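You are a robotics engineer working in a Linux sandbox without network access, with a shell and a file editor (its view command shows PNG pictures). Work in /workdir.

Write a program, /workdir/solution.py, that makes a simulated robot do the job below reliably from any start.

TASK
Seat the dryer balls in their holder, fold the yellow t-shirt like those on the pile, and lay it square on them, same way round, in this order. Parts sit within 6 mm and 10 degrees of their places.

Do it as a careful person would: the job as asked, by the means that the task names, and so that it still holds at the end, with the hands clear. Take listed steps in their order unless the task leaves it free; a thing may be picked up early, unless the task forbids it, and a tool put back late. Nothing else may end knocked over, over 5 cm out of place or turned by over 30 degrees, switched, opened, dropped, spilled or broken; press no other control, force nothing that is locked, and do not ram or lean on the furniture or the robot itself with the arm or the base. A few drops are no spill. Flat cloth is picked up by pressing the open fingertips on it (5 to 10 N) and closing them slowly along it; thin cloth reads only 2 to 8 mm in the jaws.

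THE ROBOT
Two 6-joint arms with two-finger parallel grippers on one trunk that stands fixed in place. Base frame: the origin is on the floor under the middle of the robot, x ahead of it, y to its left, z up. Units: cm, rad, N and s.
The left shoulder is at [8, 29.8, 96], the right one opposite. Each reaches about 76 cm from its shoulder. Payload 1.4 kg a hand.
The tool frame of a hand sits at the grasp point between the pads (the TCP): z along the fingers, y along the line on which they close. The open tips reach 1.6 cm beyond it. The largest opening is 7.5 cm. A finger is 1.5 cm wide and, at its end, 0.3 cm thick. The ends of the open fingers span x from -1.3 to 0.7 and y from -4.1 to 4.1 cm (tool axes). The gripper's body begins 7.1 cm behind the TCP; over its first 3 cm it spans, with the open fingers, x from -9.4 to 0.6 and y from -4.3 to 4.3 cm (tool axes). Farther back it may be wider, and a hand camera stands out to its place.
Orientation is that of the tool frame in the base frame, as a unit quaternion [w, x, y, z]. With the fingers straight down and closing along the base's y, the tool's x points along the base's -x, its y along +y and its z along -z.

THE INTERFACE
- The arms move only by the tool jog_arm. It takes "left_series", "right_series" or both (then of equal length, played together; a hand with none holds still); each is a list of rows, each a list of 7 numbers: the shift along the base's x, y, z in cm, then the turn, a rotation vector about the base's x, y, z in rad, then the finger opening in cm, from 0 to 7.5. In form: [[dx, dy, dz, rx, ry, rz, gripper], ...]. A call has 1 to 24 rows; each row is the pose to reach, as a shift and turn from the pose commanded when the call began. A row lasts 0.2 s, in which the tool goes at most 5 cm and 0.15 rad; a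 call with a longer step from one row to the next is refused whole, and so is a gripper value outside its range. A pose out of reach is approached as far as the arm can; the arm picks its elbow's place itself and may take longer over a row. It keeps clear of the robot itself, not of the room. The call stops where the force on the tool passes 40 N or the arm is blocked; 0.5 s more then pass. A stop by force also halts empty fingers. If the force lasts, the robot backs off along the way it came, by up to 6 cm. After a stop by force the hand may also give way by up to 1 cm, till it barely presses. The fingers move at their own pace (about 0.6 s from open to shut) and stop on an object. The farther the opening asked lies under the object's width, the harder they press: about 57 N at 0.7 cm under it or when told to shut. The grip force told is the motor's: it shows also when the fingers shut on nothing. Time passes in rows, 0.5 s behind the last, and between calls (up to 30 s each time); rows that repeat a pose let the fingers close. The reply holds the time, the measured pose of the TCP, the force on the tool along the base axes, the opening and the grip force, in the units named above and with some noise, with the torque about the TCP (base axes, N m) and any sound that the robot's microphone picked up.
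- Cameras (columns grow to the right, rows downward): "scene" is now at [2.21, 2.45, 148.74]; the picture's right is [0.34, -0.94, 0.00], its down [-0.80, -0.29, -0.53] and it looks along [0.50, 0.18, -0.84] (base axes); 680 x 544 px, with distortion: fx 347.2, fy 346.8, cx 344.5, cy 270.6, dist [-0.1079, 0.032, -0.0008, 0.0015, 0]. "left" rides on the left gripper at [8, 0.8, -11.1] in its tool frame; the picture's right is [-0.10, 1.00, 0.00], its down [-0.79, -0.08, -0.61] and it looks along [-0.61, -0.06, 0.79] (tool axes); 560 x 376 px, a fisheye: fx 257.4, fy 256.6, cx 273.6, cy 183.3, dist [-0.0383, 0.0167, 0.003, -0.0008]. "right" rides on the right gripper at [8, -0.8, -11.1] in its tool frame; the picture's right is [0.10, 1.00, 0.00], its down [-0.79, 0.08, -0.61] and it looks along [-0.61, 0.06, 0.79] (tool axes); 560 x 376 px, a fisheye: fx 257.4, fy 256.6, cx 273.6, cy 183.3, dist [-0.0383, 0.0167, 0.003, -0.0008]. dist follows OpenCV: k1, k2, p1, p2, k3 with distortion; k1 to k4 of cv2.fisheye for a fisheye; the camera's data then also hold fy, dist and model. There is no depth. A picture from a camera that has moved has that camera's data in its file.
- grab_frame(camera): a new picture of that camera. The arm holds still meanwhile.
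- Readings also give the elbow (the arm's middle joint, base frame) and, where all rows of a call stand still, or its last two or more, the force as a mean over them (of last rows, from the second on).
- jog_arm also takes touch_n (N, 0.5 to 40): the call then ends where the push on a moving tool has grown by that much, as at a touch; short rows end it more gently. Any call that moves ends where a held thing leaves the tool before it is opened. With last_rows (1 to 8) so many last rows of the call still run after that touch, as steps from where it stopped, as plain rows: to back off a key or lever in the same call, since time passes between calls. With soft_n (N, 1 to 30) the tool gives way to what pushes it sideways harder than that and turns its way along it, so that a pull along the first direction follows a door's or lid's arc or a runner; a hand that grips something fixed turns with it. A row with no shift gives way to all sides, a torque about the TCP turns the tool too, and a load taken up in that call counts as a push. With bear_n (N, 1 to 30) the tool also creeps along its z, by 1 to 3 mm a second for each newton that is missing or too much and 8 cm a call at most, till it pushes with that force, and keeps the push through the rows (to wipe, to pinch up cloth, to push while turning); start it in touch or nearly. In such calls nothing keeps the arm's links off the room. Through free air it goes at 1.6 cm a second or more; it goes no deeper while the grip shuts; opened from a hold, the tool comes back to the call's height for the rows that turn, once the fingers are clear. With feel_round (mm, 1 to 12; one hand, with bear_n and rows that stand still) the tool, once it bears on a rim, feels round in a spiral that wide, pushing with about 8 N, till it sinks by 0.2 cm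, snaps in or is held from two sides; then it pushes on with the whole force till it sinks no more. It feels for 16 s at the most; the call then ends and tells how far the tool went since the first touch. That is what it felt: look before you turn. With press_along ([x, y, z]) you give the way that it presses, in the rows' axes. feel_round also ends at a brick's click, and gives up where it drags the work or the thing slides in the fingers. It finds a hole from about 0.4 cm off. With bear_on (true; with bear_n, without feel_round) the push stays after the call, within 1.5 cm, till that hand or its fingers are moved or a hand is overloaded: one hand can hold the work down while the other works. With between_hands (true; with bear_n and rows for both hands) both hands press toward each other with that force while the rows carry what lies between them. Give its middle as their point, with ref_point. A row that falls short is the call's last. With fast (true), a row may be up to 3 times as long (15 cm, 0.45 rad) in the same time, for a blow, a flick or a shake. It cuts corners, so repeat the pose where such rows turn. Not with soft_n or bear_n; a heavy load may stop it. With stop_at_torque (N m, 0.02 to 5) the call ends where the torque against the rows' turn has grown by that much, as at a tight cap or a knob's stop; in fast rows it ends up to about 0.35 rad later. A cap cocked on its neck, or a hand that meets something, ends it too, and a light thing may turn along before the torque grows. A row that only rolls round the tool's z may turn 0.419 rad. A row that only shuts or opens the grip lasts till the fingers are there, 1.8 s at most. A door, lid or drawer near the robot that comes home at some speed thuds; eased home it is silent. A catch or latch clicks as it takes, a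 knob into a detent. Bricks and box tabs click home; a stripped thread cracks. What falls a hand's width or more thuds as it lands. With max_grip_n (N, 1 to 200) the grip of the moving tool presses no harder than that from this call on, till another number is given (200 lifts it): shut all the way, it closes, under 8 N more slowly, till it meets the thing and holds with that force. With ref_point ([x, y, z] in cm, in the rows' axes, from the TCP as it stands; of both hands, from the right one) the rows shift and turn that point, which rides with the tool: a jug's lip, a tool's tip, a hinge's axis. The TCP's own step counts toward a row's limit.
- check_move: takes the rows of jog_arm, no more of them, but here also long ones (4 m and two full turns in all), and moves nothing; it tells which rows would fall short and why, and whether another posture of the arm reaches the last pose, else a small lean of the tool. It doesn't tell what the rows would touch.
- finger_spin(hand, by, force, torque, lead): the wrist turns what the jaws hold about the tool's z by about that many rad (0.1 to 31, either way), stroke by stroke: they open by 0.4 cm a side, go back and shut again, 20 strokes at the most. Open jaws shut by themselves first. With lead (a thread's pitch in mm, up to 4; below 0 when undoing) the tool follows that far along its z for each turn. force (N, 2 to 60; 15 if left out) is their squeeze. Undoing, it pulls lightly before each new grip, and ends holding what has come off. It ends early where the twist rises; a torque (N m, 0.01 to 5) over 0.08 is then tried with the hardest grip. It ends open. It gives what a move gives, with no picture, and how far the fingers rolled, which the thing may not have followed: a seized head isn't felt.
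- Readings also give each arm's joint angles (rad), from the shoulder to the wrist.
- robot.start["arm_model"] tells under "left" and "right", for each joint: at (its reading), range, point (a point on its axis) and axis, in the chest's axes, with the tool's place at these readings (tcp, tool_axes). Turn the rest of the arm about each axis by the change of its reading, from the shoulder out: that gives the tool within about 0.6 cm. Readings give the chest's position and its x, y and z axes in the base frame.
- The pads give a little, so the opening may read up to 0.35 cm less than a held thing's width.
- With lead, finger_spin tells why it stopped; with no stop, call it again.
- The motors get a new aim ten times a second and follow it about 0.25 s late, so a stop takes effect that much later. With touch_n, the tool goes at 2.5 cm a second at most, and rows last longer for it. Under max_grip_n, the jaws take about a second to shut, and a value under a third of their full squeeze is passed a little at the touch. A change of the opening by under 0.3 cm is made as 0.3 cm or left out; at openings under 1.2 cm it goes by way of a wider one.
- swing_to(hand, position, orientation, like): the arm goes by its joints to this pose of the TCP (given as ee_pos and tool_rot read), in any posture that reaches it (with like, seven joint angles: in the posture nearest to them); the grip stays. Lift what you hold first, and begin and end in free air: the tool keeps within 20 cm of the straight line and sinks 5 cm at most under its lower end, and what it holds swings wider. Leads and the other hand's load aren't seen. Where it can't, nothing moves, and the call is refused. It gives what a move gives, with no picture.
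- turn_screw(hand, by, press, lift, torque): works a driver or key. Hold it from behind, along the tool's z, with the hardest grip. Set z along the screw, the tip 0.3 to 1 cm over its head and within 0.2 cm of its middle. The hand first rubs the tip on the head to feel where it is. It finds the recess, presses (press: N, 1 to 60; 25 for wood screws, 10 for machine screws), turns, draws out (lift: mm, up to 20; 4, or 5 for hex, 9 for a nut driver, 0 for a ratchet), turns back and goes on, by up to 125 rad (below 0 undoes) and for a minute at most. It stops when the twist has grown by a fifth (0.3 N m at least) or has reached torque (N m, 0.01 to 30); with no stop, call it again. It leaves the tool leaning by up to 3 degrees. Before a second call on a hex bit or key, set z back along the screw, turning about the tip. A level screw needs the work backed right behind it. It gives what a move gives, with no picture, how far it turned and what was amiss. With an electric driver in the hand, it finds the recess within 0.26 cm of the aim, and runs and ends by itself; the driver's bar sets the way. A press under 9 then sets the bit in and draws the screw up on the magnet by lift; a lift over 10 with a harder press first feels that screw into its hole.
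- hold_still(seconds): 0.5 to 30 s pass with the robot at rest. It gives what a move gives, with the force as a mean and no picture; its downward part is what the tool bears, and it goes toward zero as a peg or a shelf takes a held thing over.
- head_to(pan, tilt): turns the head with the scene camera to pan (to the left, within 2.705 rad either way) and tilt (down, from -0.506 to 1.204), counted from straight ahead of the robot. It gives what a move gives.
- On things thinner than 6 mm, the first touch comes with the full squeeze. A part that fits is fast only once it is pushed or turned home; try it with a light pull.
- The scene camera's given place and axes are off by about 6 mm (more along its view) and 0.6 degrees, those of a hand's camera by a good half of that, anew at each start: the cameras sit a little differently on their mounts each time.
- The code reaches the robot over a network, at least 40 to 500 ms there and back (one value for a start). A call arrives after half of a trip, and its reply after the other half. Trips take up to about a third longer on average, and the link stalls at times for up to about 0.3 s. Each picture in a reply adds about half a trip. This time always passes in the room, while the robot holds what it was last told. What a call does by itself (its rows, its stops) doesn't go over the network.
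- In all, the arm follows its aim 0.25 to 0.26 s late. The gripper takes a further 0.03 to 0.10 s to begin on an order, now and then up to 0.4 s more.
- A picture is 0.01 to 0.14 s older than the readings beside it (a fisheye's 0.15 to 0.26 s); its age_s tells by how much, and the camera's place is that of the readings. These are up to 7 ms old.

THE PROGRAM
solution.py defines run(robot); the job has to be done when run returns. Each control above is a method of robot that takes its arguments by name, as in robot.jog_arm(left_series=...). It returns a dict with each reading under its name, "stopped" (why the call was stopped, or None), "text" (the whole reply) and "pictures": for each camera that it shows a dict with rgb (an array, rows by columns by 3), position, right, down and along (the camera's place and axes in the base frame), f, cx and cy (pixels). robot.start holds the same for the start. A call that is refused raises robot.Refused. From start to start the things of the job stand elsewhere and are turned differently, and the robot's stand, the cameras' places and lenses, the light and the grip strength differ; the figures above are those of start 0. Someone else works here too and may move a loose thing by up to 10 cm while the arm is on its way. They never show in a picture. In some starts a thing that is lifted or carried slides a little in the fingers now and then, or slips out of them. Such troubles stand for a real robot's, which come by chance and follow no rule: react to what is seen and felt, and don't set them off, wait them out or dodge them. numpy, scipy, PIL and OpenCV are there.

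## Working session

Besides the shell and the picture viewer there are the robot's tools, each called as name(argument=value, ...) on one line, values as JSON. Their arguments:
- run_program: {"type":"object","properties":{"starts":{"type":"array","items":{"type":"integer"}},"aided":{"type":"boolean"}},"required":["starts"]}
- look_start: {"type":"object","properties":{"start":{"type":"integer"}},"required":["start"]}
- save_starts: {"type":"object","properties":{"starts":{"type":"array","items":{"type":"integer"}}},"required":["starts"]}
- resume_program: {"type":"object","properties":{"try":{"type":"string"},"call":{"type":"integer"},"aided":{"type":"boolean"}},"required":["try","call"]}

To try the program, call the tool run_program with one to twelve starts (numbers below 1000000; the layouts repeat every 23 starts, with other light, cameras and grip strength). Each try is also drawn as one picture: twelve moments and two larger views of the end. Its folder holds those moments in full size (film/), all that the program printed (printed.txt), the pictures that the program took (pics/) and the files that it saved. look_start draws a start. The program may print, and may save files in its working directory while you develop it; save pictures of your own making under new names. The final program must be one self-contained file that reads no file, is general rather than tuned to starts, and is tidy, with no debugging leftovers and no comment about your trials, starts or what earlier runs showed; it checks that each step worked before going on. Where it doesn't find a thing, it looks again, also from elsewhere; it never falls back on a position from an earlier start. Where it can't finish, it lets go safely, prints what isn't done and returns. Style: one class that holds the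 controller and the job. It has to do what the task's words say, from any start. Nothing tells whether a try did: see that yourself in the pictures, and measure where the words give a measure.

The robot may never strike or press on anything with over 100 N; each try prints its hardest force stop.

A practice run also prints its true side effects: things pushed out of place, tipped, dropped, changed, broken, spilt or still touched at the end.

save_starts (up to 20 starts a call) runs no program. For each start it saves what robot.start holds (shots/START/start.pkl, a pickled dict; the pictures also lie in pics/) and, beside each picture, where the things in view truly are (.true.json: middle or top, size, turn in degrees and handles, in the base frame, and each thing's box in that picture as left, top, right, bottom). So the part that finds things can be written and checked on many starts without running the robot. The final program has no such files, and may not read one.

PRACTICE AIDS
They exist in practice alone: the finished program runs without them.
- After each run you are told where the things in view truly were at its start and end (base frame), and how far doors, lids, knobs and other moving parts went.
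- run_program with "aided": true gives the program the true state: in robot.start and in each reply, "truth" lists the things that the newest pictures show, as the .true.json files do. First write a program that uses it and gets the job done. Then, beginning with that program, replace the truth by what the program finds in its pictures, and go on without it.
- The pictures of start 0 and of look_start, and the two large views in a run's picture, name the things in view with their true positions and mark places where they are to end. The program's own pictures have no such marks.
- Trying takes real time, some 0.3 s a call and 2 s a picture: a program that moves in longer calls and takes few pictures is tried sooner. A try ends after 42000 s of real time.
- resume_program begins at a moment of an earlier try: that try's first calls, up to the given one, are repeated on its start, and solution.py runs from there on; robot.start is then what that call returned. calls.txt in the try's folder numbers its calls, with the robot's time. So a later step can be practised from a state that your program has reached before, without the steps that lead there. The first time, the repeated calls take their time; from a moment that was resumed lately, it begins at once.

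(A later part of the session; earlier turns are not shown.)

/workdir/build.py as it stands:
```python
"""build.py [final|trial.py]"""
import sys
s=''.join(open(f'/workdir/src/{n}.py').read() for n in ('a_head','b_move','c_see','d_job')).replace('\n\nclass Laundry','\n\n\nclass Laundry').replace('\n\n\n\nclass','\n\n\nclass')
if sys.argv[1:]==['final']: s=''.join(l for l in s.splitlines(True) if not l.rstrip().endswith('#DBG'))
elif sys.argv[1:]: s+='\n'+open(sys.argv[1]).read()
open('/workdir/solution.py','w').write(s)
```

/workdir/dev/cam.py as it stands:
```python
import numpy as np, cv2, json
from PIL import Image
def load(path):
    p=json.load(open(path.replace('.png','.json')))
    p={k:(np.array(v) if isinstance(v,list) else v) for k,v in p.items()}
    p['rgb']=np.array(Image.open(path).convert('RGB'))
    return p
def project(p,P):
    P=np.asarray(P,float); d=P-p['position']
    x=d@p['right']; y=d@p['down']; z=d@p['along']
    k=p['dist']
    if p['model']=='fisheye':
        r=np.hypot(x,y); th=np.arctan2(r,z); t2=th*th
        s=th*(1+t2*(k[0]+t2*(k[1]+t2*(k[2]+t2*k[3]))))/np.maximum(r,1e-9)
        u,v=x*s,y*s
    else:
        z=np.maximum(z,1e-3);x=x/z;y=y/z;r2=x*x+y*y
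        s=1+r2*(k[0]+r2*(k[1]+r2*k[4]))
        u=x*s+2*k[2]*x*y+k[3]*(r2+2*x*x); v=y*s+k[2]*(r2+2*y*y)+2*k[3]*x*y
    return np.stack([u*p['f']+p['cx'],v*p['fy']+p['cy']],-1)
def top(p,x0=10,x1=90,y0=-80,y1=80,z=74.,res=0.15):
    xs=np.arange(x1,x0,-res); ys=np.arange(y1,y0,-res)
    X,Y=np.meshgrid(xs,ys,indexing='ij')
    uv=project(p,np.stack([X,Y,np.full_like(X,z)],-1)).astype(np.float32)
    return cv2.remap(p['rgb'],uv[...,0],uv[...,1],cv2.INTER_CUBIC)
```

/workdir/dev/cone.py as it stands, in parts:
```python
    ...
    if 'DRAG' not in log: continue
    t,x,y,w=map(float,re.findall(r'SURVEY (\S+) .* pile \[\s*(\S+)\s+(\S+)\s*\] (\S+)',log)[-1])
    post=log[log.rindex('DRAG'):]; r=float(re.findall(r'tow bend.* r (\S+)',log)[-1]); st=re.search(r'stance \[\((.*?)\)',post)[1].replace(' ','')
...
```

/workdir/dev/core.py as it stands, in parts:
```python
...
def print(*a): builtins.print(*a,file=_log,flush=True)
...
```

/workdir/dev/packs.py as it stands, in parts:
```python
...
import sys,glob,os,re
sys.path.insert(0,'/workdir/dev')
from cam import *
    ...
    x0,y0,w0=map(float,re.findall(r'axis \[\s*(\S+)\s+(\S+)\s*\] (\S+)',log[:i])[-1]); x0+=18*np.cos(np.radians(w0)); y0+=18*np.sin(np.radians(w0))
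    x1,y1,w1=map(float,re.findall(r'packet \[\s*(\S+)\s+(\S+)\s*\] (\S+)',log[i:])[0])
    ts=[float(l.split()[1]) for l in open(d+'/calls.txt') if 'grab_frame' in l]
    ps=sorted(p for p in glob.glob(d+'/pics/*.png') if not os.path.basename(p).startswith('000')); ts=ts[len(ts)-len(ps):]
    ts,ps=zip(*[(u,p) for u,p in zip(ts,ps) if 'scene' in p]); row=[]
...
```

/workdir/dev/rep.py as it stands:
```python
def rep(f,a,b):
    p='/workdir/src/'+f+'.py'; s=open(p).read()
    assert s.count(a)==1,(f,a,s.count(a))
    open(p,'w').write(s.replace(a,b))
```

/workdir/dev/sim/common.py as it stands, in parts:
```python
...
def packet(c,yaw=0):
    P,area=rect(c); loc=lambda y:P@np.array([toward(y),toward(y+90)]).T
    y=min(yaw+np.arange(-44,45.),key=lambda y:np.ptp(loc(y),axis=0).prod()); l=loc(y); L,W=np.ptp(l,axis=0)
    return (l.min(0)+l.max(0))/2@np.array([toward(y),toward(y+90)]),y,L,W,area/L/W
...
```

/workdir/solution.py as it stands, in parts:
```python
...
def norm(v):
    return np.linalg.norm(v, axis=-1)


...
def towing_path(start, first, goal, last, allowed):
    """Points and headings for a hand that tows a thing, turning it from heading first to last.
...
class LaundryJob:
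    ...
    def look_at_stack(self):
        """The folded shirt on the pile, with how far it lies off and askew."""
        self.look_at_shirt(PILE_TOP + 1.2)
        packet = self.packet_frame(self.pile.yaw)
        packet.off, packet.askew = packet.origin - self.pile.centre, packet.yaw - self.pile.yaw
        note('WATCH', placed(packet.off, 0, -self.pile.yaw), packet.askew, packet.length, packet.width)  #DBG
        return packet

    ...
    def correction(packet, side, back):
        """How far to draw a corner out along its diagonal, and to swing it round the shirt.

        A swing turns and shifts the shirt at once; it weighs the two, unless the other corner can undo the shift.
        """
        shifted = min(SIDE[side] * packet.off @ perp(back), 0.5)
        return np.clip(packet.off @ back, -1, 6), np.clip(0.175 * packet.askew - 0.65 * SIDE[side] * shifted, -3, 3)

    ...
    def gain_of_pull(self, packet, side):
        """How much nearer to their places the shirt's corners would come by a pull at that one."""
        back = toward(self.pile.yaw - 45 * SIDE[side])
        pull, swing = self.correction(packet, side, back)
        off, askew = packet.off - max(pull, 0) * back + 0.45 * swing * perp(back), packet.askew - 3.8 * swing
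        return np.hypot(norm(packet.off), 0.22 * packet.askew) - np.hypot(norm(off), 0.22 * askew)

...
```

View /tmp/a.png

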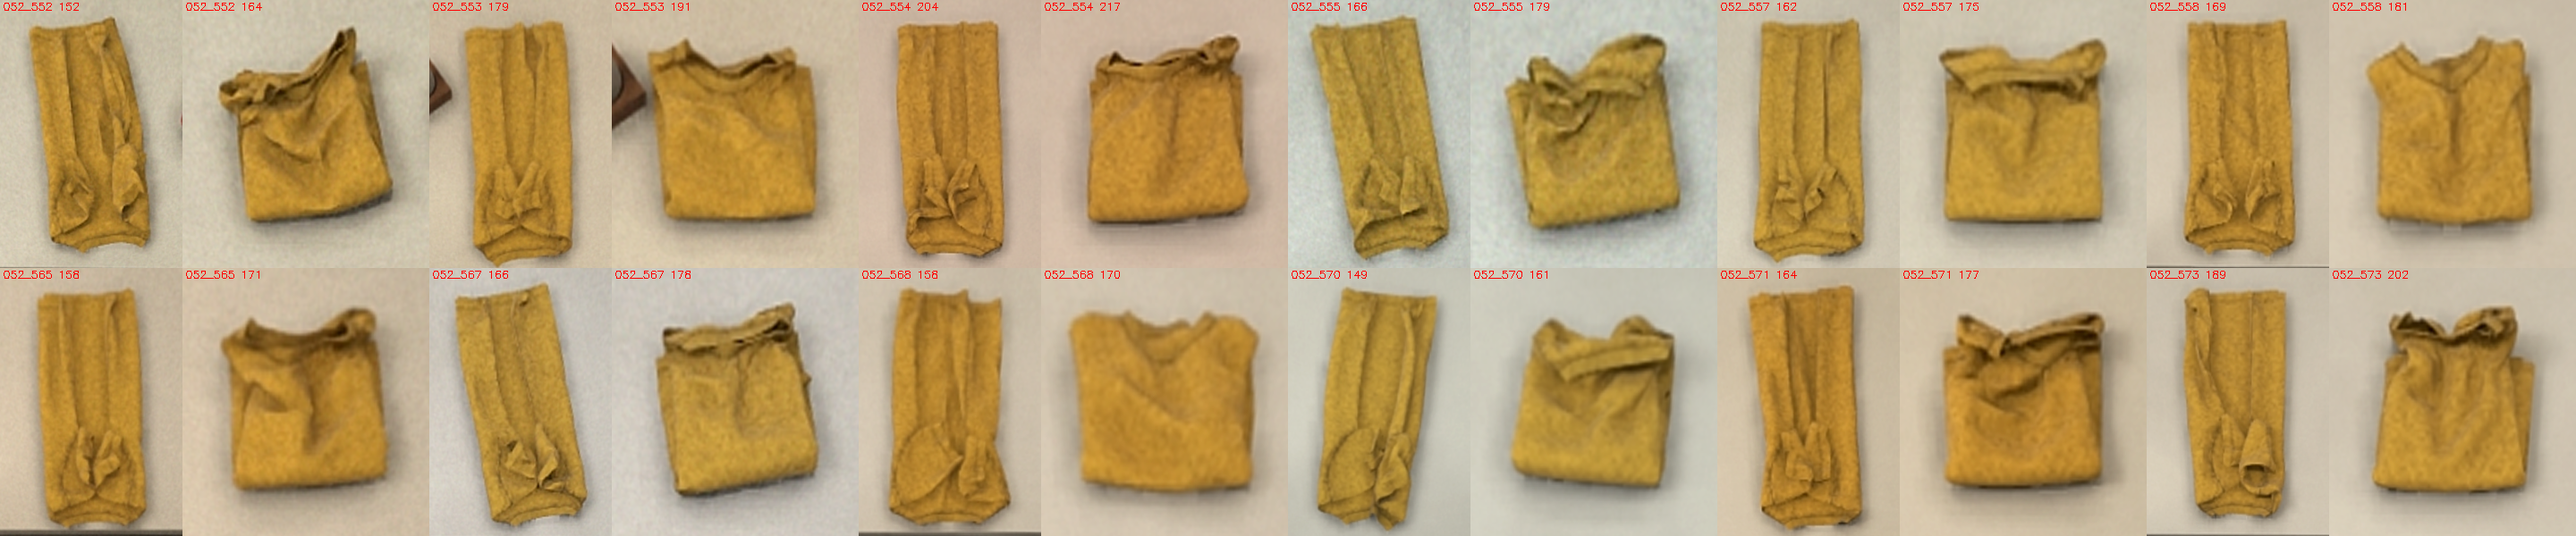

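```bash
cd /workdir && cat dev/first.py; python3 dev/first.py 049 050 051 052 | cut -c1-150; ls runs/052_start565/pics | tail -16 | tr '\n' ' '; python3 - <<'EOF'
from PIL import Image
import glob
ims=[]
for s in (565,554,571):
    d=f'/workdir/runs/052_start{s}/pics/'
    import re
    ps=sorted(glob.glob(d+'*.png'))
    r=[p for p in ps if 'right' in p]
    log=open(f'/workdir/runs/052_start{s}/log.txt').read()
    k=-1-log.count('\nPULL')
    i=ps.index(r[k]); ims.append((Image.open(ps[i-1]).resize((470,376)),Image.open(r[k])))
W=Image.new('RGB',(1030,376*3))
for k,(a,b) in enumerate(ims): W.paste(a,(0,376*k)); W.paste(b,(470,376*k))
W.save('/tmp/a.png')
EOF
```

```text
import sys,glob,re,os
import numpy as np
np.set_printoptions(precision=1,suppress=True,linewidth=150)
num=lambda s:np.array(s.split(),float)
rows=[]
for d in [d for r in sys.argv[1:] for d in sorted(glob.glob(f'/workdir/runs/{r}*'))]:
    log=open(d+'/log.txt').read()
    if 'DRAG' not in log: continue
    m=re.findall(r'pile \[(.*?)\] (\S+)',log)[-1]; c=num(m[0]); yaw=float(m[1]); w=np.radians(yaw); M=np.array([[np.cos(w),np.sin(w)],[-np.sin(w),np.cos(w)]]); U=np.array([[1,1],[1,-1]])/2**.5
    i=log.rindex('DRAG'); pre,post=log[:i],log[i:]
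    m=re.match(r'DRAG \[(.*?)\] \[(.*?)\] turn (\S+) lift (\S+)',post); spot,goal,turn,lift=num(m[1]),num(m[2]),float(m[3]),float(m[4])
    tb=re.findall(r'tow bend (\S+) (\S+) ok (\S+) len (\S+)',pre)[-1]
    pk=re.findall(r'packet \[(.*?)\] (\S+) L (\S+) W (\S+)',pre)[-1]; o=num(pk[0])
    loc=spot-o; a=np.radians(float(pk[1])); loc=np.array([[np.cos(a),np.sin(a)],[-np.sin(a),np.cos(a)]])@loc
    aim=M@(goal-c)-loc
    W=re.findall(r'WATCH \[(.*?)\] (\S+) (\S+) (\S+)',post)
    if not W: continue
    s=U@(num(W[0][0])-aim); th=float(W[0][1])
    S=int(d.split('start')[1]); way=M@(goal-spot)
    rows.append((S%23,os.path.basename(d),turn,tb[0],tb[1],float(tb[3]),np.degrees(np.arctan2(way[1],way[0]))+135,lift,U@aim,s,th,s[1]-0.075*th,float(W[0][2]),float(W[0][3]),float(pk[2]),float(pk[3])))
for r in sorted(rows,key=lambda r:r[6]): print('L%-2d %s turn %4.0f slack %s %s len %3.0f dir %4.0f lift %.1f aim %s uv %s th %5.1f w %5.1f  LW %.1f %.1f was %.1f %.1f'%r)
L4  049_start510 turn   34 slack 4 0.4 len  50 dir   11 lift 14.5 aim [1.4 0.9] uv [ 0.3 -1.5] th   1.0 w  -1.6  LW 19.3 20.6 was 19.3 18.7
L1  050_start507 turn   29 slack 4 0.4 len  60 dir   12 lift 14.5 aim [1.4 1.1] uv [ 3.  -1.8] th   8.3 w  -2.5  LW 19.2 18.7 was 19.4 17.9
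L1  052_start553 turn   37 slack 4 0.4 len  61 dir   12 lift 14.5 aim [1.9 1.6] uv [ 2.1 -3.8] th  16.6 w  -5.1  LW 18.8 21.6 was 19.5 18.3
L1  051_start530 turn   44 slack 4 0.4 len  56 dir   13 lift 14.5 aim [1.9 1.7] uv [ 1.8 -0.2] th   4.5 w  -0.5  LW 19.4 22.5 was 20.8 19.8
L4  051_start533 turn   33 slack 4 0.4 len  50 dir   14 lift 14.5 aim [1.9 1.7] uv [-0.1  0.5] th   6.8 w  -0.0  LW 20.4 22.7 was 19.0 20.1
L12 050_start518 turn   21 slack 4 0.4 len  30 dir   15 lift 14.5 aim [1.5 1. ] uv [-0.3 -1.8] th   4.8 w  -2.2  LW 18.8 19.4 was 19.3 17.3
L20 050_start526 turn   25 slack 4 0.4 len  53 dir   18 lift 14.5 aim [1.4 1.1] uv [ 0.9 -2.2] th   6.0 w  -2.7  LW 19.1 20.1 was 18.6 16.7
L12 051_start541 turn   25 slack 4 0.4 len  33 dir   20 lift 14.5 aim [1.9 1.8] uv [-1.1 -0.1] th   1.9 w  -0.2  LW 19.6 18.4 was 20.2 16.7
L14 050_start543 turn    6 slack 4 0.4 len  35 dir   24 lift 14.5 aim [1.4 1. ] uv [0.9 0.2] th  -0.1 w   0.2  LW 19.7 17.7 was 19.4 17.9
L9  049_start515 turn   20 slack 4 0.4 len  40 dir   25 lift 14.5 aim [1.5 1. ] uv [-0.8 -1. ] th  -0.4 w  -1.0  LW 19.9 19.6 was 20.2 18.3
L14 051_start566 turn    8 slack 4 0.4 len  42 dir   25 lift 14.5 aim [1.9 1.7] uv [0.1 0.3] th  -2.1 w   0.5  LW 19.0 16.8 was 20.0 16.1
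L22 050_start528 turn   25 slack 4 0.4 len  52 dir   27 lift 14.5 aim [1.4 1. ] uv [0.2 0.3] th  -0.1 w   0.3  LW 19.9 19.5 was 18.9 17.4
L14 049_start520 turn   27 slack 4 0.4 len  34 dir   30 lift 14.5 aim [1.4 1. ] uv [ 1.5 -0.9] th  13.5 w  -1.9  LW 20.2 24.8 was 18.0 24.6
L17 049_start523 turn   -9 slack 4 0.4 len  61 dir   31 lift 14.5 aim [1.4 1. ] uv [-1.2 -1.7] th  -0.4 w  -1.6  LW 19.6 18.0 was 20.6 18.3
L7  049_start513 turn   -4 slack 4 0.4 len  55 dir   33 lift 14.5 aim [1.4 1. ] uv [-0.9  0.1] th   5.3 w  -0.3  LW 20.6 18.3 was 19.5 16.8
L11 049_start517 turn   -5 slack 4 0.4 len  54 dir   35 lift 14.5 aim [1.4 1. ] uv [-0.6 -2.2] th   5.2 w  -2.5  LW 19.8 19.1 was 19.8 18.1
L7  051_start536 turn    2 slack 4 0.4 len  61 dir   35 lift 14.5 aim [1.7 1.7] uv [-1.4  0.3] th  -6.4 w   0.8  LW 20.8 18.5 was 21.2 16.9
L10 049_start516 turn  -20 slack 4 0.4 len  38 dir   36 lift 14.5 aim [1.4 1. ] uv [-0.6 -0.6] th  -4.1 w  -0.2  LW 20.8 18.6 was 20.3 17.6
L19 050_start525 turn    8 slack 4 0.4 len  51 dir   37 lift 14.5 aim [1.4 1. ] uv [-1.2  2.5] th -14.2 w   3.6  LW 21.6 18.0 was 20.9 17.8
L8  050_start514 turn   -9 slack 4 0.4 len  62 dir   38 lift 14.5 aim [1.3 1.1] uv [-0.1 -1.9] th   4.5 w  -2.3  LW 19.2 18.1 was 19.4 17.2
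L6  049_start512 turn   19 slack 4 0.4 len  51 dir   40 lift 14.5 aim [1.4 1.1] uv [0.4 1. ] th   4.5 w   0.7  LW 20.1 19.7 was 19.6 17.6
L19 052_start571 turn   13 slack 4 0.4 len  47 dir   41 lift 14.5 aim [1.8 1.7] uv [-0.4  1. ] th  -3.9 w   1.3  LW 19.2 19.0 was 18.9 17.7
L15 051_start544 turn   16 slack 4 0.4 len  63 dir   41 lift 14.5 aim [1.9 1.7] uv [ 0.7 -0.8] th  -5.0 w  -0.5  LW 19.2 19.5 was 20.4 17.6
L15 052_start567 turn    4 slack 4 0.4 len  60 dir   41 lift 14.5 aim [1.9 1.8] uv [0.4 1.3] th -10.3 w   2.1  LW 20.3 18.6 was 18.5 16.8
L19 051_start548 turn   10 slack 4 0.4 len  48 dir   42 lift 14.5 aim [1.8 1.7] uv [-0.2  0.7] th  -4.5 w   1.0  LW 18.9 18.8 was 19.4 17.9
L6  052_start558 turn    7 slack 4 0.4 len  58 dir   42 lift 14.5 aim [1.8 1.6] uv [-0.6  0.2] th  -1.5 w   0.3  LW 18.7 19.0 was 20.1 17.6
L15 050_start521 turn   12 slack 4 0.4 len  61 dir   43 lift 14.5 aim [1.4 1. ] uv [0.2 0.5] th  -2.9 w   0.7  LW 19.3 22.5 was 18.8 17.3
L18 050_start524 turn   -7 slack 4 0.4 len  51 dir   43 lift 14.5 aim [1.4 1. ] uv [ 0.2 -0.5] th  -5.8 w  -0.1  LW 21.4 18.3 was 21.0 18.7
L18 052_start570 turn    3 slack 4 0.4 len  49 dir   47 lift 14.5 aim [1.8 1.6] uv [-0.4 -0.5] th   5.8 w  -0.9  LW 20.1 17.7 was 18.6 17.1
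L21 052_start573 turn   -4 slack 4 0.4 len  60 dir   47 lift 14.5 aim [1.9 1.7] uv [-0.4 -0.4] th   4.2 w  -0.8  LW 19.1 17.7 was 20.2 17.8
L18 051_start547 turn   -4 slack 4 0.4 len  50 dir   48 lift 14.5 aim [1.9 1.7] uv [ 1.3 -1.8] th   3.0 w  -2.0  LW 19.1 19.5 was 18.3 18.2
L21 051_start550 turn   -5 slack 4 0.4 len  62 dir   49 lift 14.5 aim [1.8 1.7] uv [-0.4  1.3] th -15.6 w   2.5  LW 17.3 18.1 was 18.7 17.4
L3  052_start555 turn  -18 slack 4 0.4 len  63 dir   49 lift 14.5 aim [1.8 1.7] uv [ 0.3 -0.3] th  -7.8 w   0.3  LW 21.4 19.6 was 19.3 18.4
L13 050_start519 turn   -6 slack 4 0.4 len  53 dir   50 lift 14.5 aim [1.3 1. ] uv [-0.  -0.4] th   4.3 w  -0.7  LW 21.4 19.4 was 19.5 18.2
L3  049_start509 turn   -4 slack 4 0.4 len  63 dir   50 lift 14.5 aim [1.4 1. ] uv [ 1.5 -1.3] th   1.2 w  -1.4  LW 20.3 17.0 was 18.1 15.8
L13 052_start565 turn   -7 slack 4 0.4 len  51 dir   51 lift 14.5 aim [1.9 1.7] uv [-1.2  4.4] th -15.3 w   5.5  LW 16.8 17.0 was 19.0 17.1
L21 049_start527 turn   -1 slack 4 0.4 len  66 dir   54 lift 14.5 aim [1.4 0.9] uv [-1.2  2.2] th -15.1 w   3.4  LW 20.3 18.1 was 19.5 16.9
L16 050_start522 turn  -25 slack 4 0.4 len  58 dir   61 lift 14.5 aim [1.4 0.9] uv [ 3.2 -4.1] th   4.3 w  -4.5  LW 19.0 21.6 was 18.9 19.3
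L16 052_start568 turn  -25 slack 4 0.4 len  60 dir   62 lift 14.5 aim [1.9 1.7] uv [ 1.4 -0.7] th  -7.5 w  -0.2  LW 20.1 19.1 was 19.6 20.2
L16 051_start545 turn  -29 slack 4 0.4 len  60 dir   62 lift 14.5 aim [1.8 1.7] uv [ 3.3 -1.8] th  -2.0 w  -1.7  LW 18.5 16.7 was 18.1 17.0
L2  051_start531 turn    1 slack 22 0.4 len  64 dir   66 lift 14.5 aim [1.9 1.7] uv [-1.2  2.1] th -18.7 w   3.5  LW 20.5 18.8 was 19.3 16.9
L2  049_start508 turn    0 slack 22 0.4 len  63 dir   66 lift 14.5 aim [1.5 0.9] uv [-1.2  0.8] th   8.6 w   0.1  LW 21.2 20.1 was 19.1 18.4
L2  052_start554 turn  -13 slack 22 0.24 len  62 dir   67 lift 14.5 aim [1.8 1.7] uv [-1.3 -0.3] th  13.0 w  -1.2  LW 19.6 19.1 was 19.7 18.1
L0  049_start506 turn  -41 slack 4 0.4 len  56 dir   73 lift 14.5 aim [1.4 1.1] uv [-0.  -0.2] th -27.4 w   1.8  LW 18.6 18.2 was 19.6 16.9
L5  050_start511 turn  -15 slack 16 0.24 len  63 dir   78 lift 14.5 aim [1.4 1. ] uv [1.2 0. ] th  -7.7 w   0.6  LW 20.0 17.1 was 20.2 17.0
L0  052_start552 turn  -38 slack 4 0.4 len  55 dir   78 lift 14.5 aim [1.8 1.7] uv [-0.4 -0.2] th -14.7 w   0.9  LW 17.7 17.6 was 19.2 16.8
L5  052_start557 turn  -19 slack 16 0.24 len  60 dir   79 lift 14.5 aim [1.8 1.8] uv [-0.3 -1.4] th   5.8 w  -1.8  LW 19.7 18.1 was 19.8 17.6
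172_scene.json 172_scene.png 176_right.json 176_right.png 181_scene.json 181_scene.png 183_scene.json 183_scene.png 185_scene.json 185_scene.png 188_scene.json 188_scene.png 192_right.json 192_right.png 198_scene.json 198_scene.png 
```

View /tmp/a.png

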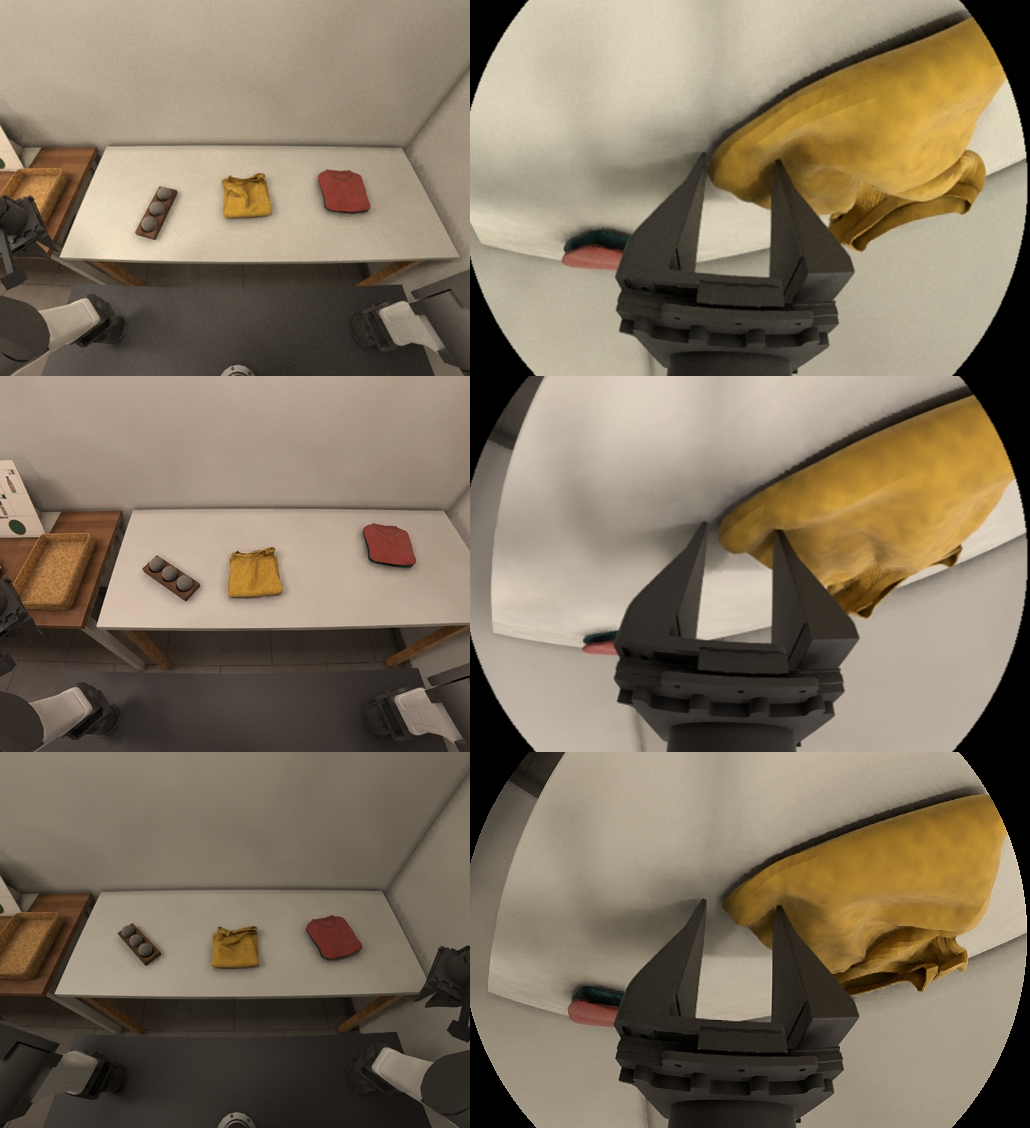

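```bash
cd /workdir && cat dev/packs.py; cat dev/ends.py; cat > dev/pe.py <<'EOF'
"""pe.py RUNS: packet before the tow above the end picture"""
import sys,glob,os,re
sys.path.insert(0,'/workdir/dev')
from cam import *
S=int(os.environ.get('S',200)); C=int(os.environ.get('C',12)); D=32; cols=[]
def view(p,x,y,w,z):
    P=load(p); g=np.linspace(D/2,-D/2,S); A,B=np.meshgrid(g,g,indexing='ij'); c,s=np.cos(np.radians(w)),np.sin(np.radians(w))
    uv=project(P,np.stack([x+A*c-B*s,y+A*s+B*c,A*0+z],-1)).astype(np.float32)
    return cv2.remap(P['rgb'],uv[...,0],uv[...,1],cv2.INTER_CUBIC)
for d in [d for r in sys.argv[1:] for d in sorted(glob.glob(f'/workdir/runs/{r}*'))]:
    log=open(d+'/log.txt').read()
    if 'DRAG' not in log: continue
    t,x,y,w=map(float,re.findall(r'SURVEY (\S+) .* pile \[\s*(\S+)\s+(\S+)\s*\] (\S+)',log)[-1])
    px,py,pw=map(float,re.findall(r'packet \[\s*(\S+)\s+(\S+)\s*\] (\S+)',log[:log.index('DRAG')])[-1])
    ts=[float(l.split()[1]) for l in open(d+'/calls.txt') if 'grab_frame' in l]
    ps=sorted(p for p in glob.glob(d+'/pics/*.png') if not os.path.basename(p).startswith('000')); ts=ts[len(ts)-len(ps):]
    sc=[p for u,p in zip(ts,ps) if 'scene' in p and u>=t-0.1]
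    im=np.vstack([view(sc[0],px,py,pw,75.2),view(sc[-1],x,y,w,79.5)])
    cv2.putText(im,os.path.basename(d)[9:],(3,11),0,0.4,(255,0,0),1); cols.append(im)
cols+=[cols[0]*0]*(-len(cols)%C)
Image.fromarray(np.vstack([np.hstack(cols[k:k+C]) for k in range(0,len(cols),C)])).save('/tmp/a.png')
EOF
S=200 C=12 python3 dev/pe.py 049 050 051 052
```

```text
"""packs.py run... : strip before the half fold, and packet after it"""
import sys,glob,os,re
sys.path.insert(0,'/workdir/dev')
from cam import *
S=int(os.environ.get('S',300)); cols=int(os.environ.get('C',6)); ims=[]
for d in [d for r in sys.argv[1:] for d in sorted(glob.glob(f'/workdir/runs/{r}*'))]:
    log=open(d+'/log.txt').read()
    if 'HALF' not in log: continue
    i=log.rindex('HALF'); 
    if 'packet' not in log[i:]: continue
    t0=float(re.findall(r'LOOK (\S+)',log[:i])[-1]); t1=float(re.findall(r'LOOK (\S+)',log[i:])[0])
    x0,y0,w0=map(float,re.findall(r'axis \[\s*(\S+)\s+(\S+)\s*\] (\S+)',log[:i])[-1]); x0+=18*np.cos(np.radians(w0)); y0+=18*np.sin(np.radians(w0))
    x1,y1,w1=map(float,re.findall(r'packet \[\s*(\S+)\s+(\S+)\s*\] (\S+)',log[i:])[0])
    ts=[float(l.split()[1]) for l in open(d+'/calls.txt') if 'grab_frame' in l]
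    ps=sorted(p for p in glob.glob(d+'/pics/*.png') if not os.path.basename(p).startswith('000')); ts=ts[len(ts)-len(ps):]
    ts,ps=zip(*[(u,p) for u,p in zip(ts,ps) if 'scene' in p]); row=[]
    for t,x,y,D,cut in ((t0,x0,y0,44,0.16),(t1,x1,y1,30,0.04)):
        k=min(range(len(ts)),key=lambda k:abs(ts[k]-t-0.3)+(9 if ts[k]<t-0.06 else 0))
        im=top(load(ps[k]),x0=x-D/2,x1=x+D/2,y0=y-D/2,y1=y+D/2,res=D/S,z=75)[:S,:S]
        im=np.clip(im*(205/np.percentile(im,90)),0,255).astype(np.uint8)[:,int(cut*S):S-int(cut*S)].copy()
        cv2.putText(im,os.path.basename(d).replace('start','')+' '+os.path.basename(ps[k])[:3],(3,11),0,0.4,(255,0,0),1); row.append(im)
    ims.append(np.hstack(row))
while len(ims)%cols: ims.append(ims[0]*0)
Image.fromarray(np.vstack([np.hstack(ims[i:i+cols]) for i in range(0,len(ims),cols)])).save('/tmp/a.png')
"""ends.py run... : scene pictures near the pile, turned into its frame. P=python list slice of the pictures after DRAG"""
import sys,glob,os,re
sys.path.insert(0,'/workdir/dev')
from cam import *
S=int(os.environ.get('S',300)); D=float(os.environ.get('D',34)); cols=int(os.environ.get('C',6)); ims=[]; Z=float(os.environ.get('Z',79))
for d in [d for r in sys.argv[1:] for d in sorted(glob.glob(f'/workdir/runs/{r}*'))]:
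    log=open(d+'/log.txt').read()
    if 'RESULT' not in log: continue
    m=re.findall(r'pile \[\s*(\S+)\s+(\S+)\s*\] (\S+)',log)[-1]; x,y,yaw=map(float,m)
    T=[float(t) for t in re.findall(r'LOOK (\S+)',log.split('DRAG')[-1])]
    ts=[float(l.split()[1]) for l in open(d+'/calls.txt') if 'grab_frame' in l]
    ps=sorted(p for p in glob.glob(d+'/pics/*.png') if not os.path.basename(p).startswith('000')); ts=ts[len(ts)-len(ps):]
    ts,ps=zip(*[(u,p) for u,p in zip(ts,ps) if 'scene' in p])
    ks=[min(range(len(ts)),key=lambda k:abs(ts[k]-t-0.3)+(9 if ts[k]<t-0.06 else 0)) for t in T]
    ks=[ks[0]-3,ks[0]-2,ks[0]-1]+ks
    for k in [ks[min(i,len(ks)-1)] for i in eval(os.environ.get('P','[-1]'))]:
        R=int(S*1.5); im=top(load(ps[k]),x0=x-D*.75,x1=x+D*.75,y0=y-D*.75,y1=y+D*.75,res=D/S,z=Z)[:R,:R].copy()
        M=cv2.getRotationMatrix2D((R/2,R/2),-yaw,1); M[:,2]-=(R-S)/2; im=cv2.warpAffine(im,M,(S,S),flags=cv2.INTER_CUBIC)
        im=np.clip(im*(205/np.percentile(im,90)),0,255).astype(np.uint8)
        for sa in(1,-1):
            for sb in(1,-1):
                p=np.array([S/2+sb*8.7*S/D,S/2+sa*9.5*S/D]).astype(int); cv2.line(im,tuple(p),(p[0]-sb*8,p[1]),(0,0,255)); cv2.line(im,tuple(p),(p[0],p[1]-sa*8),(0,0,255))
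        cv2.putText(im,os.path.basename(d).replace('start','')+' '+os.path.basename(ps[k])[:3],(3,11),0,0.4,(255,0,0),1); ims.append(im)
while len(ims)%cols: ims.append(ims[0]*0)
Image.fromarray(np.vstack([np.hstack(ims[i:i+cols]) for i in range(0,len(ims),cols)])).save('/tmp/a.png')
```

View /tmp/a.png

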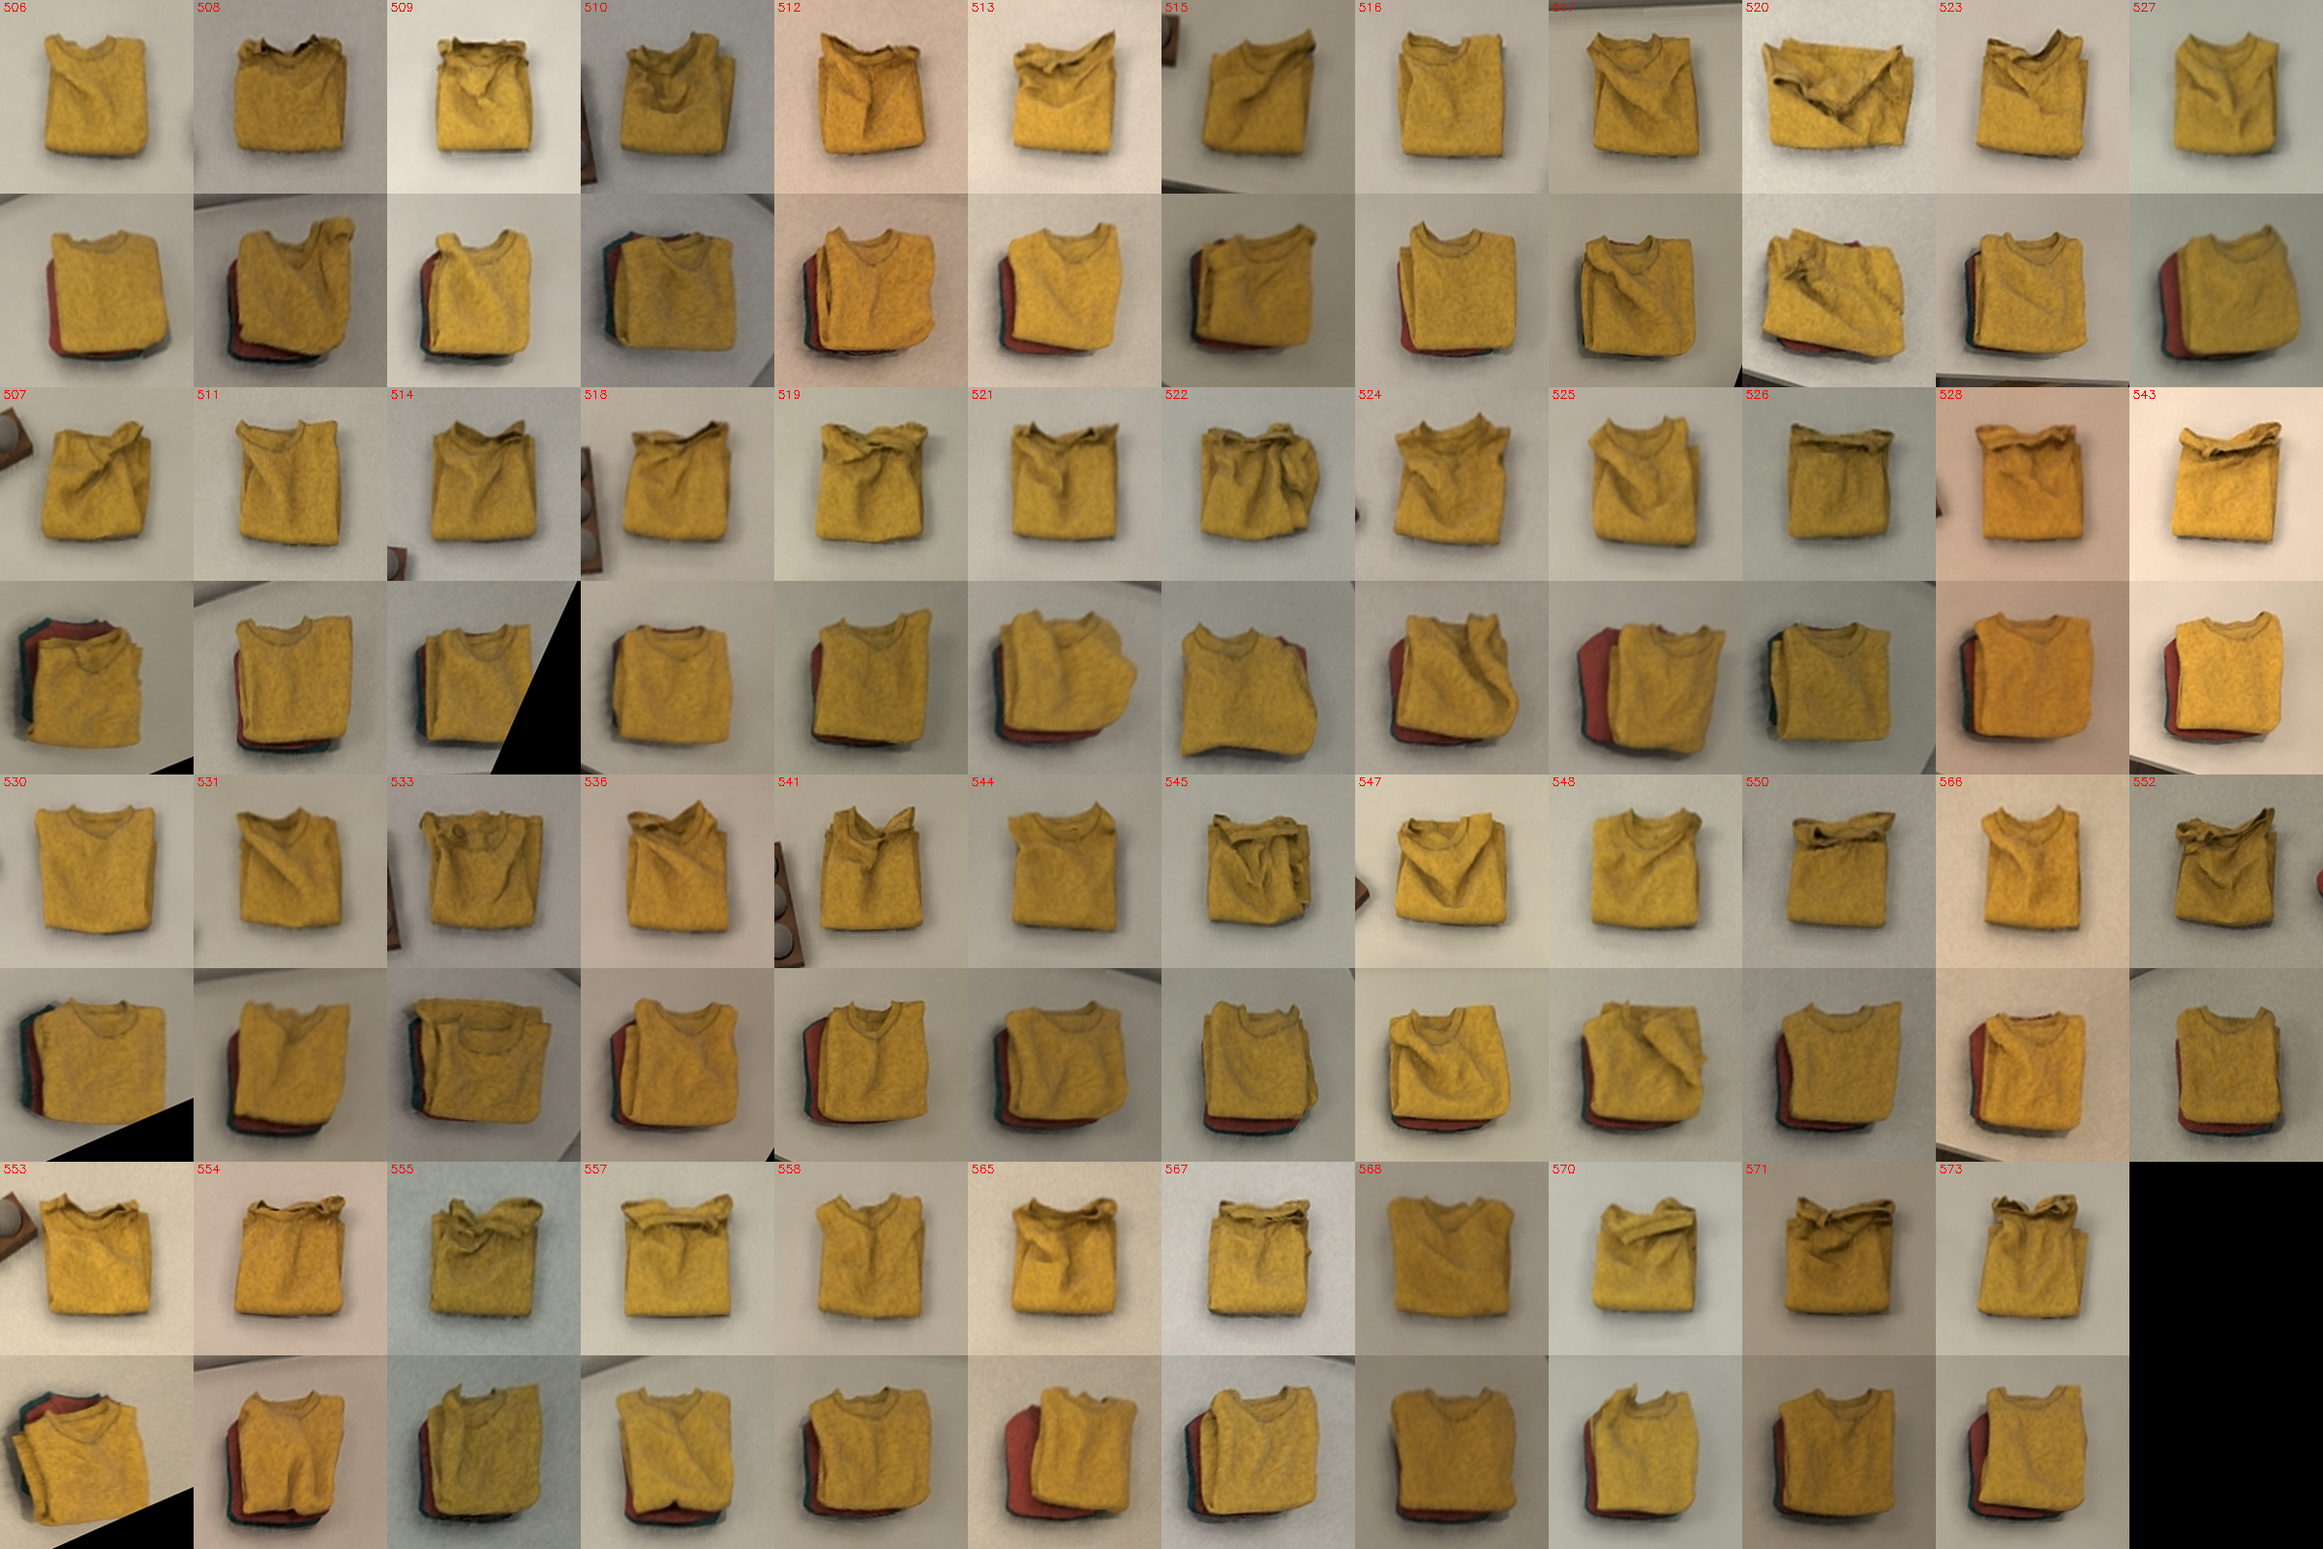

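```bash
cd /workdir && cp -r src src_v15 && python3 - <<'EOF'
import sys
sys.path.insert(0,'/workdir/dev')
from rep import rep
rep('b_move',"""                shift = seen - np.interp(tilt, (25, 40), (0, 1)) * ((seen - shift) @ out) * out
""","""                farther, credible = (seen - shift) @ out, np.interp(tilt, (10, 22, 40), (3, 0.8, 0))
                shift = seen + (np.clip(farther, -credible, credible) - farther) * out
""")
rep('d_job',"""        points, headings, gone = towing_path(
""","""        turn = min(turn, 0.8 * turn)  # the way to the pile turns the shirt to the left by itself
        points, headings, gone = towing_path(
""")
rep('d_job',"""        for _ in range(3):
            pull, swing = self.correction(self.look_at_stack(), 'right', back)
            if pull < 0.9 and abs(swing) < 0.75:
""","""        for slight in (0.75, 1.0, 1.3):  # each further swing may raise a pleat
            pull, swing = self.correction(self.look_at_stack(), 'right', back)
            if pull < 0.9 and abs(swing) < slight:
""")
rep('d_job',"""            if self.gain_of_pull(packet, side) < 0.9 or norm(packet.off) > 18:
""","""            if self.gain_of_pull(packet, side) < (0.9 if norm(packet.off) < 2 else 0.5) or norm(packet.off) > 18:
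""")
EOF
python3 build.py; python3 dev/towplan.py 051 052 | sort -k2,3 | cut -c1-150; python3 build.py final; python3 - <<'EOF'
import ast,re
s=open('/workdir/solution.py').read(); t=ast.parse(s)
names=[n.name for n in ast.walk(t) if isinstance(n,ast.FunctionDef)]+[x.id for n in t.body if isinstance(n,ast.Assign) for tg in n.targets for x in ast.walk(tg) if isinstance(x,ast.Name)]
print('once:',[n for n in names if len(re.findall(r'\b'+n+r'\b',s))<2])
for f in ast.walk(t):
    if isinstance(f,ast.FunctionDef):
        st={x.id for x in ast.walk(f) if isinstance(x,ast.Name) and isinstance(x.ctx,ast.Store)}|{a.arg for a in f.args.args}
        ld={x.id for x in ast.walk(f) if isinstance(x,ast.Name) and isinstance(x.ctx,ast.Load)}
        if st-ld-{'_','self'}: print(f.name,st-ld-{'_','self'})
print(len(s.splitlines()),max(map(len,s.splitlines())),[k+1 for k,l in enumerate(s.splitlines()) if len(l)>120]); print(re.findall(r'DBG|note\(|open\(|time\.',s))
print(set(re.findall(r'self\.(\w+)\b(?!\()',s)))
EOF
grep -n '#' solution.py | cut -c1-170
```

```text
052_start552/ L 0 r 68 tilts [25, 25, 25, 28, 39, 44, 52, 56, 52, 40, 30, 27, 25, 25, 0] extra 33 head 6.6 step 30
051_start530/ L 1 r 65 tilts [25, 25, 25, 25, 25, 25, 25, 25, 30, 36, 39, 42, 42, 45, 45] extra 45 head 4.6 step 27
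052_start553/ L 1 r 64 tilts [25, 25, 25, 25, 25, 25, 25, 25, 25, 30, 36, 39, 39, 41, 42] extra 42 head 5.6 step 25
051_start531/ L 2 r 68 tilts [25, 25, 25, 25, 25, 33, 41, 49, 55, 56, 52, 43, 39, 36, 33] extra 33 head 6.5 step 34
052_start554/ L 2 r 70 tilts [25, 25, 25, 25, 25, 30, 38, 46, 54, 61, 57, 46, 42, 36, 33] extra 39 head 6.5 step 31
052_start555/ L 3 r 62 tilts [25, 25, 25, 25, 25, 28, 33, 39, 42, 40, 31, 25, 25, 25, 9] extra 18 head 6.5 step 31
051_start533/ L 4 r 57 tilts [10, 10, 10, 10, 10, 10, 13, 16, 19, 22, 25, 25, 25, 25, 24] extra 24 head 8.7 step 23
052_start557/ L 5 r 68 tilts [25, 25, 25, 25, 28, 36, 41, 49, 55, 54, 40, 30, 29, 25, 9] extra 33 head 6.5 step 34
052_start558/ L 6 r 61 tilts [25, 25, 25, 25, 25, 28, 33, 39, 42, 39, 34, 25, 25, 25, 15] extra 18 head 6.5 step 30
051_start536/ L 7 r 51 tilts [4, 4, 4, 9, 13, 16, 15, 18, 18, 18, 13, 7, 4, 4, 0] extra 15 head 8.9 step 29
051_start541/ L12 r 47 tilts [0, 0, 0, 0, 3, 9, 9, 9, 9, 6, 3, 0, 0, 0, 0] extra 9 head 9.0 step 18
052_start565/ L13 r 60 tilts [24, 24, 24, 24, 24, 30, 35, 38, 39, 33, 24, 24, 24, 24, 0] extra 15 head 6.7 step 26
051_start566/ L14 r 51 tilts [3, 3, 5, 12, 18, 18, 18, 18, 15, 9, 3, 3, 3, 3, 0] extra 15 head 9.0 step 21
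051_start544/ L15 r 66 tilts [25, 25, 25, 25, 25, 33, 38, 44, 50, 51, 46, 37, 37, 31, 33] extra 33 head 6.5 step 33
052_start567/ L15 r 67 tilts [25, 25, 25, 25, 28, 36, 41, 49, 53, 54, 49, 40, 37, 34, 33] extra 33 head 6.5 step 31
051_start545/ L16 r 59 tilts [21, 21, 21, 21, 21, 27, 30, 35, 36, 30, 21, 21, 21, 21, 0] extra 15 head 7.4 step 29
052_start568/ L16 r 58 tilts [19, 19, 19, 19, 19, 22, 27, 30, 33, 28, 19, 19, 19, 19, 0] extra 15 head 7.9 step 30
051_start547/ L18 r 56 tilts [14, 14, 14, 14, 20, 23, 26, 28, 29, 23, 17, 14, 14, 14, 0] extra 15 head 8.5 step 25
052_start570/ L18 r 57 tilts [17, 17, 17, 17, 20, 26, 29, 32, 32, 26, 17, 17, 17, 17, 0] extra 15 head 8.3 step 26
051_start548/ L19 r 59 tilts [23, 23, 23, 23, 23, 29, 31, 37, 37, 35, 26, 23, 23, 23, 9] extra 15 head 7.0 step 25
052_start571/ L19 r 60 tilts [25, 25, 25, 25, 25, 31, 36, 36, 39, 34, 28, 25, 25, 25, 12] extra 15 head 6.5 step 25
051_start550/ L21 r 62 tilts [25, 25, 25, 25, 25, 31, 36, 39, 42, 40, 31, 25, 25, 25, 9] extra 18 head 6.5 step 32
052_start573/ L21 r 61 tilts [25, 25, 25, 25, 25, 28, 33, 39, 39, 37, 28, 25, 25, 25, 9] extra 15 head 6.5 step 30
once: ['__init__']
choose_stance {'cost'}
1455 123 [1129, 1189, 1260, 1265, 1358]
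['time.']
{'wide', 'edge', 'opening', 'find_pile', 'holder', 'robot', 'stack_shirt', 'scene', 'pile', 'obstacles', 'find_loose_balls', 'lane', 'aim', 'find_holder', 'sag', 'fold_shirt', 'shift', 'find_table', 'seat_balls', 'front', 'now', 'hem', 'shirt', 'headroom'}
20:TIP = np.array([-0.3, 0., 1.6])  # middle of the fingertips, tool axes
22:# Outer corners of the gripper's body and of its camera, from the fingertips.
24:# Spheres round a hand that must keep off the trunk's upper corner and the upper arm.
27:# Radii round the points that posture gives along an arm, which must keep off the other arm's.
32:# How far below a touch to aim for a press of some 6 N, by the distance from the shoulder.
34:DROOP = ((46, 62), (0.3, 1.2))  # how far the fingertips hang below their reading, likewise
42:# Half the outline of a folded shirt, from the collar round to the fold.
45:# A spread shirt's outline without the sleeve: along the hem and one side, and from shoulder to neck.
48:HEM_LINE, SLEEVE_LINE = 8.1, 8.7  # from the shirt's middle to a side's fold, at either end
49:DRAWBAR = 11.0  # from the hand to where a half-lifted folded shirt drags
279:        self.sag = {hand: np.zeros(3) for hand in HANDS}  # reading less command
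280:        self.shift = {}  # for each hand: reading less place in the scene picture
281:        self.wide = set()  # hands that rest far out to the side
285:    # ------------------------------------------------------------------ moving
448:    # ------------------------------------------------------------------ handling cloth
515:            if seen is not None:  # the lower the camera is, the less it tells of distance
593:    # ------------------------------------------------------------------ seeing
911:        yaw += (np.degrees(np.angle((rays ** 4).sum())) / 4 - yaw) % 90 - 45  # its corners set this phase
917:    # ------------------------------------------------------------------ the dryer balls
1009:    # ------------------------------------------------------------------ spreading the shirt
1122:            start[2] += np.interp(distance(side, start), (28, 40), (0.3, 0.1))  # a bent arm is stiffer
1165:    # ------------------------------------------------------------------ folding the shirt
1324:    # ------------------------------------------------------------------ the pile
1353:        turn = min(turn, 0.8 * turn)  # the way to the pile turns the shirt to the left by itself
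1382:        for slight in (0.75, 1.0, 1.3):  # each further swing may raise a pleat
1411:        self.seat_balls()  # finds the pile anew, and makes sure that the balls are still in place
1427:    # ------------------------------------------------------------------ the whole job
```

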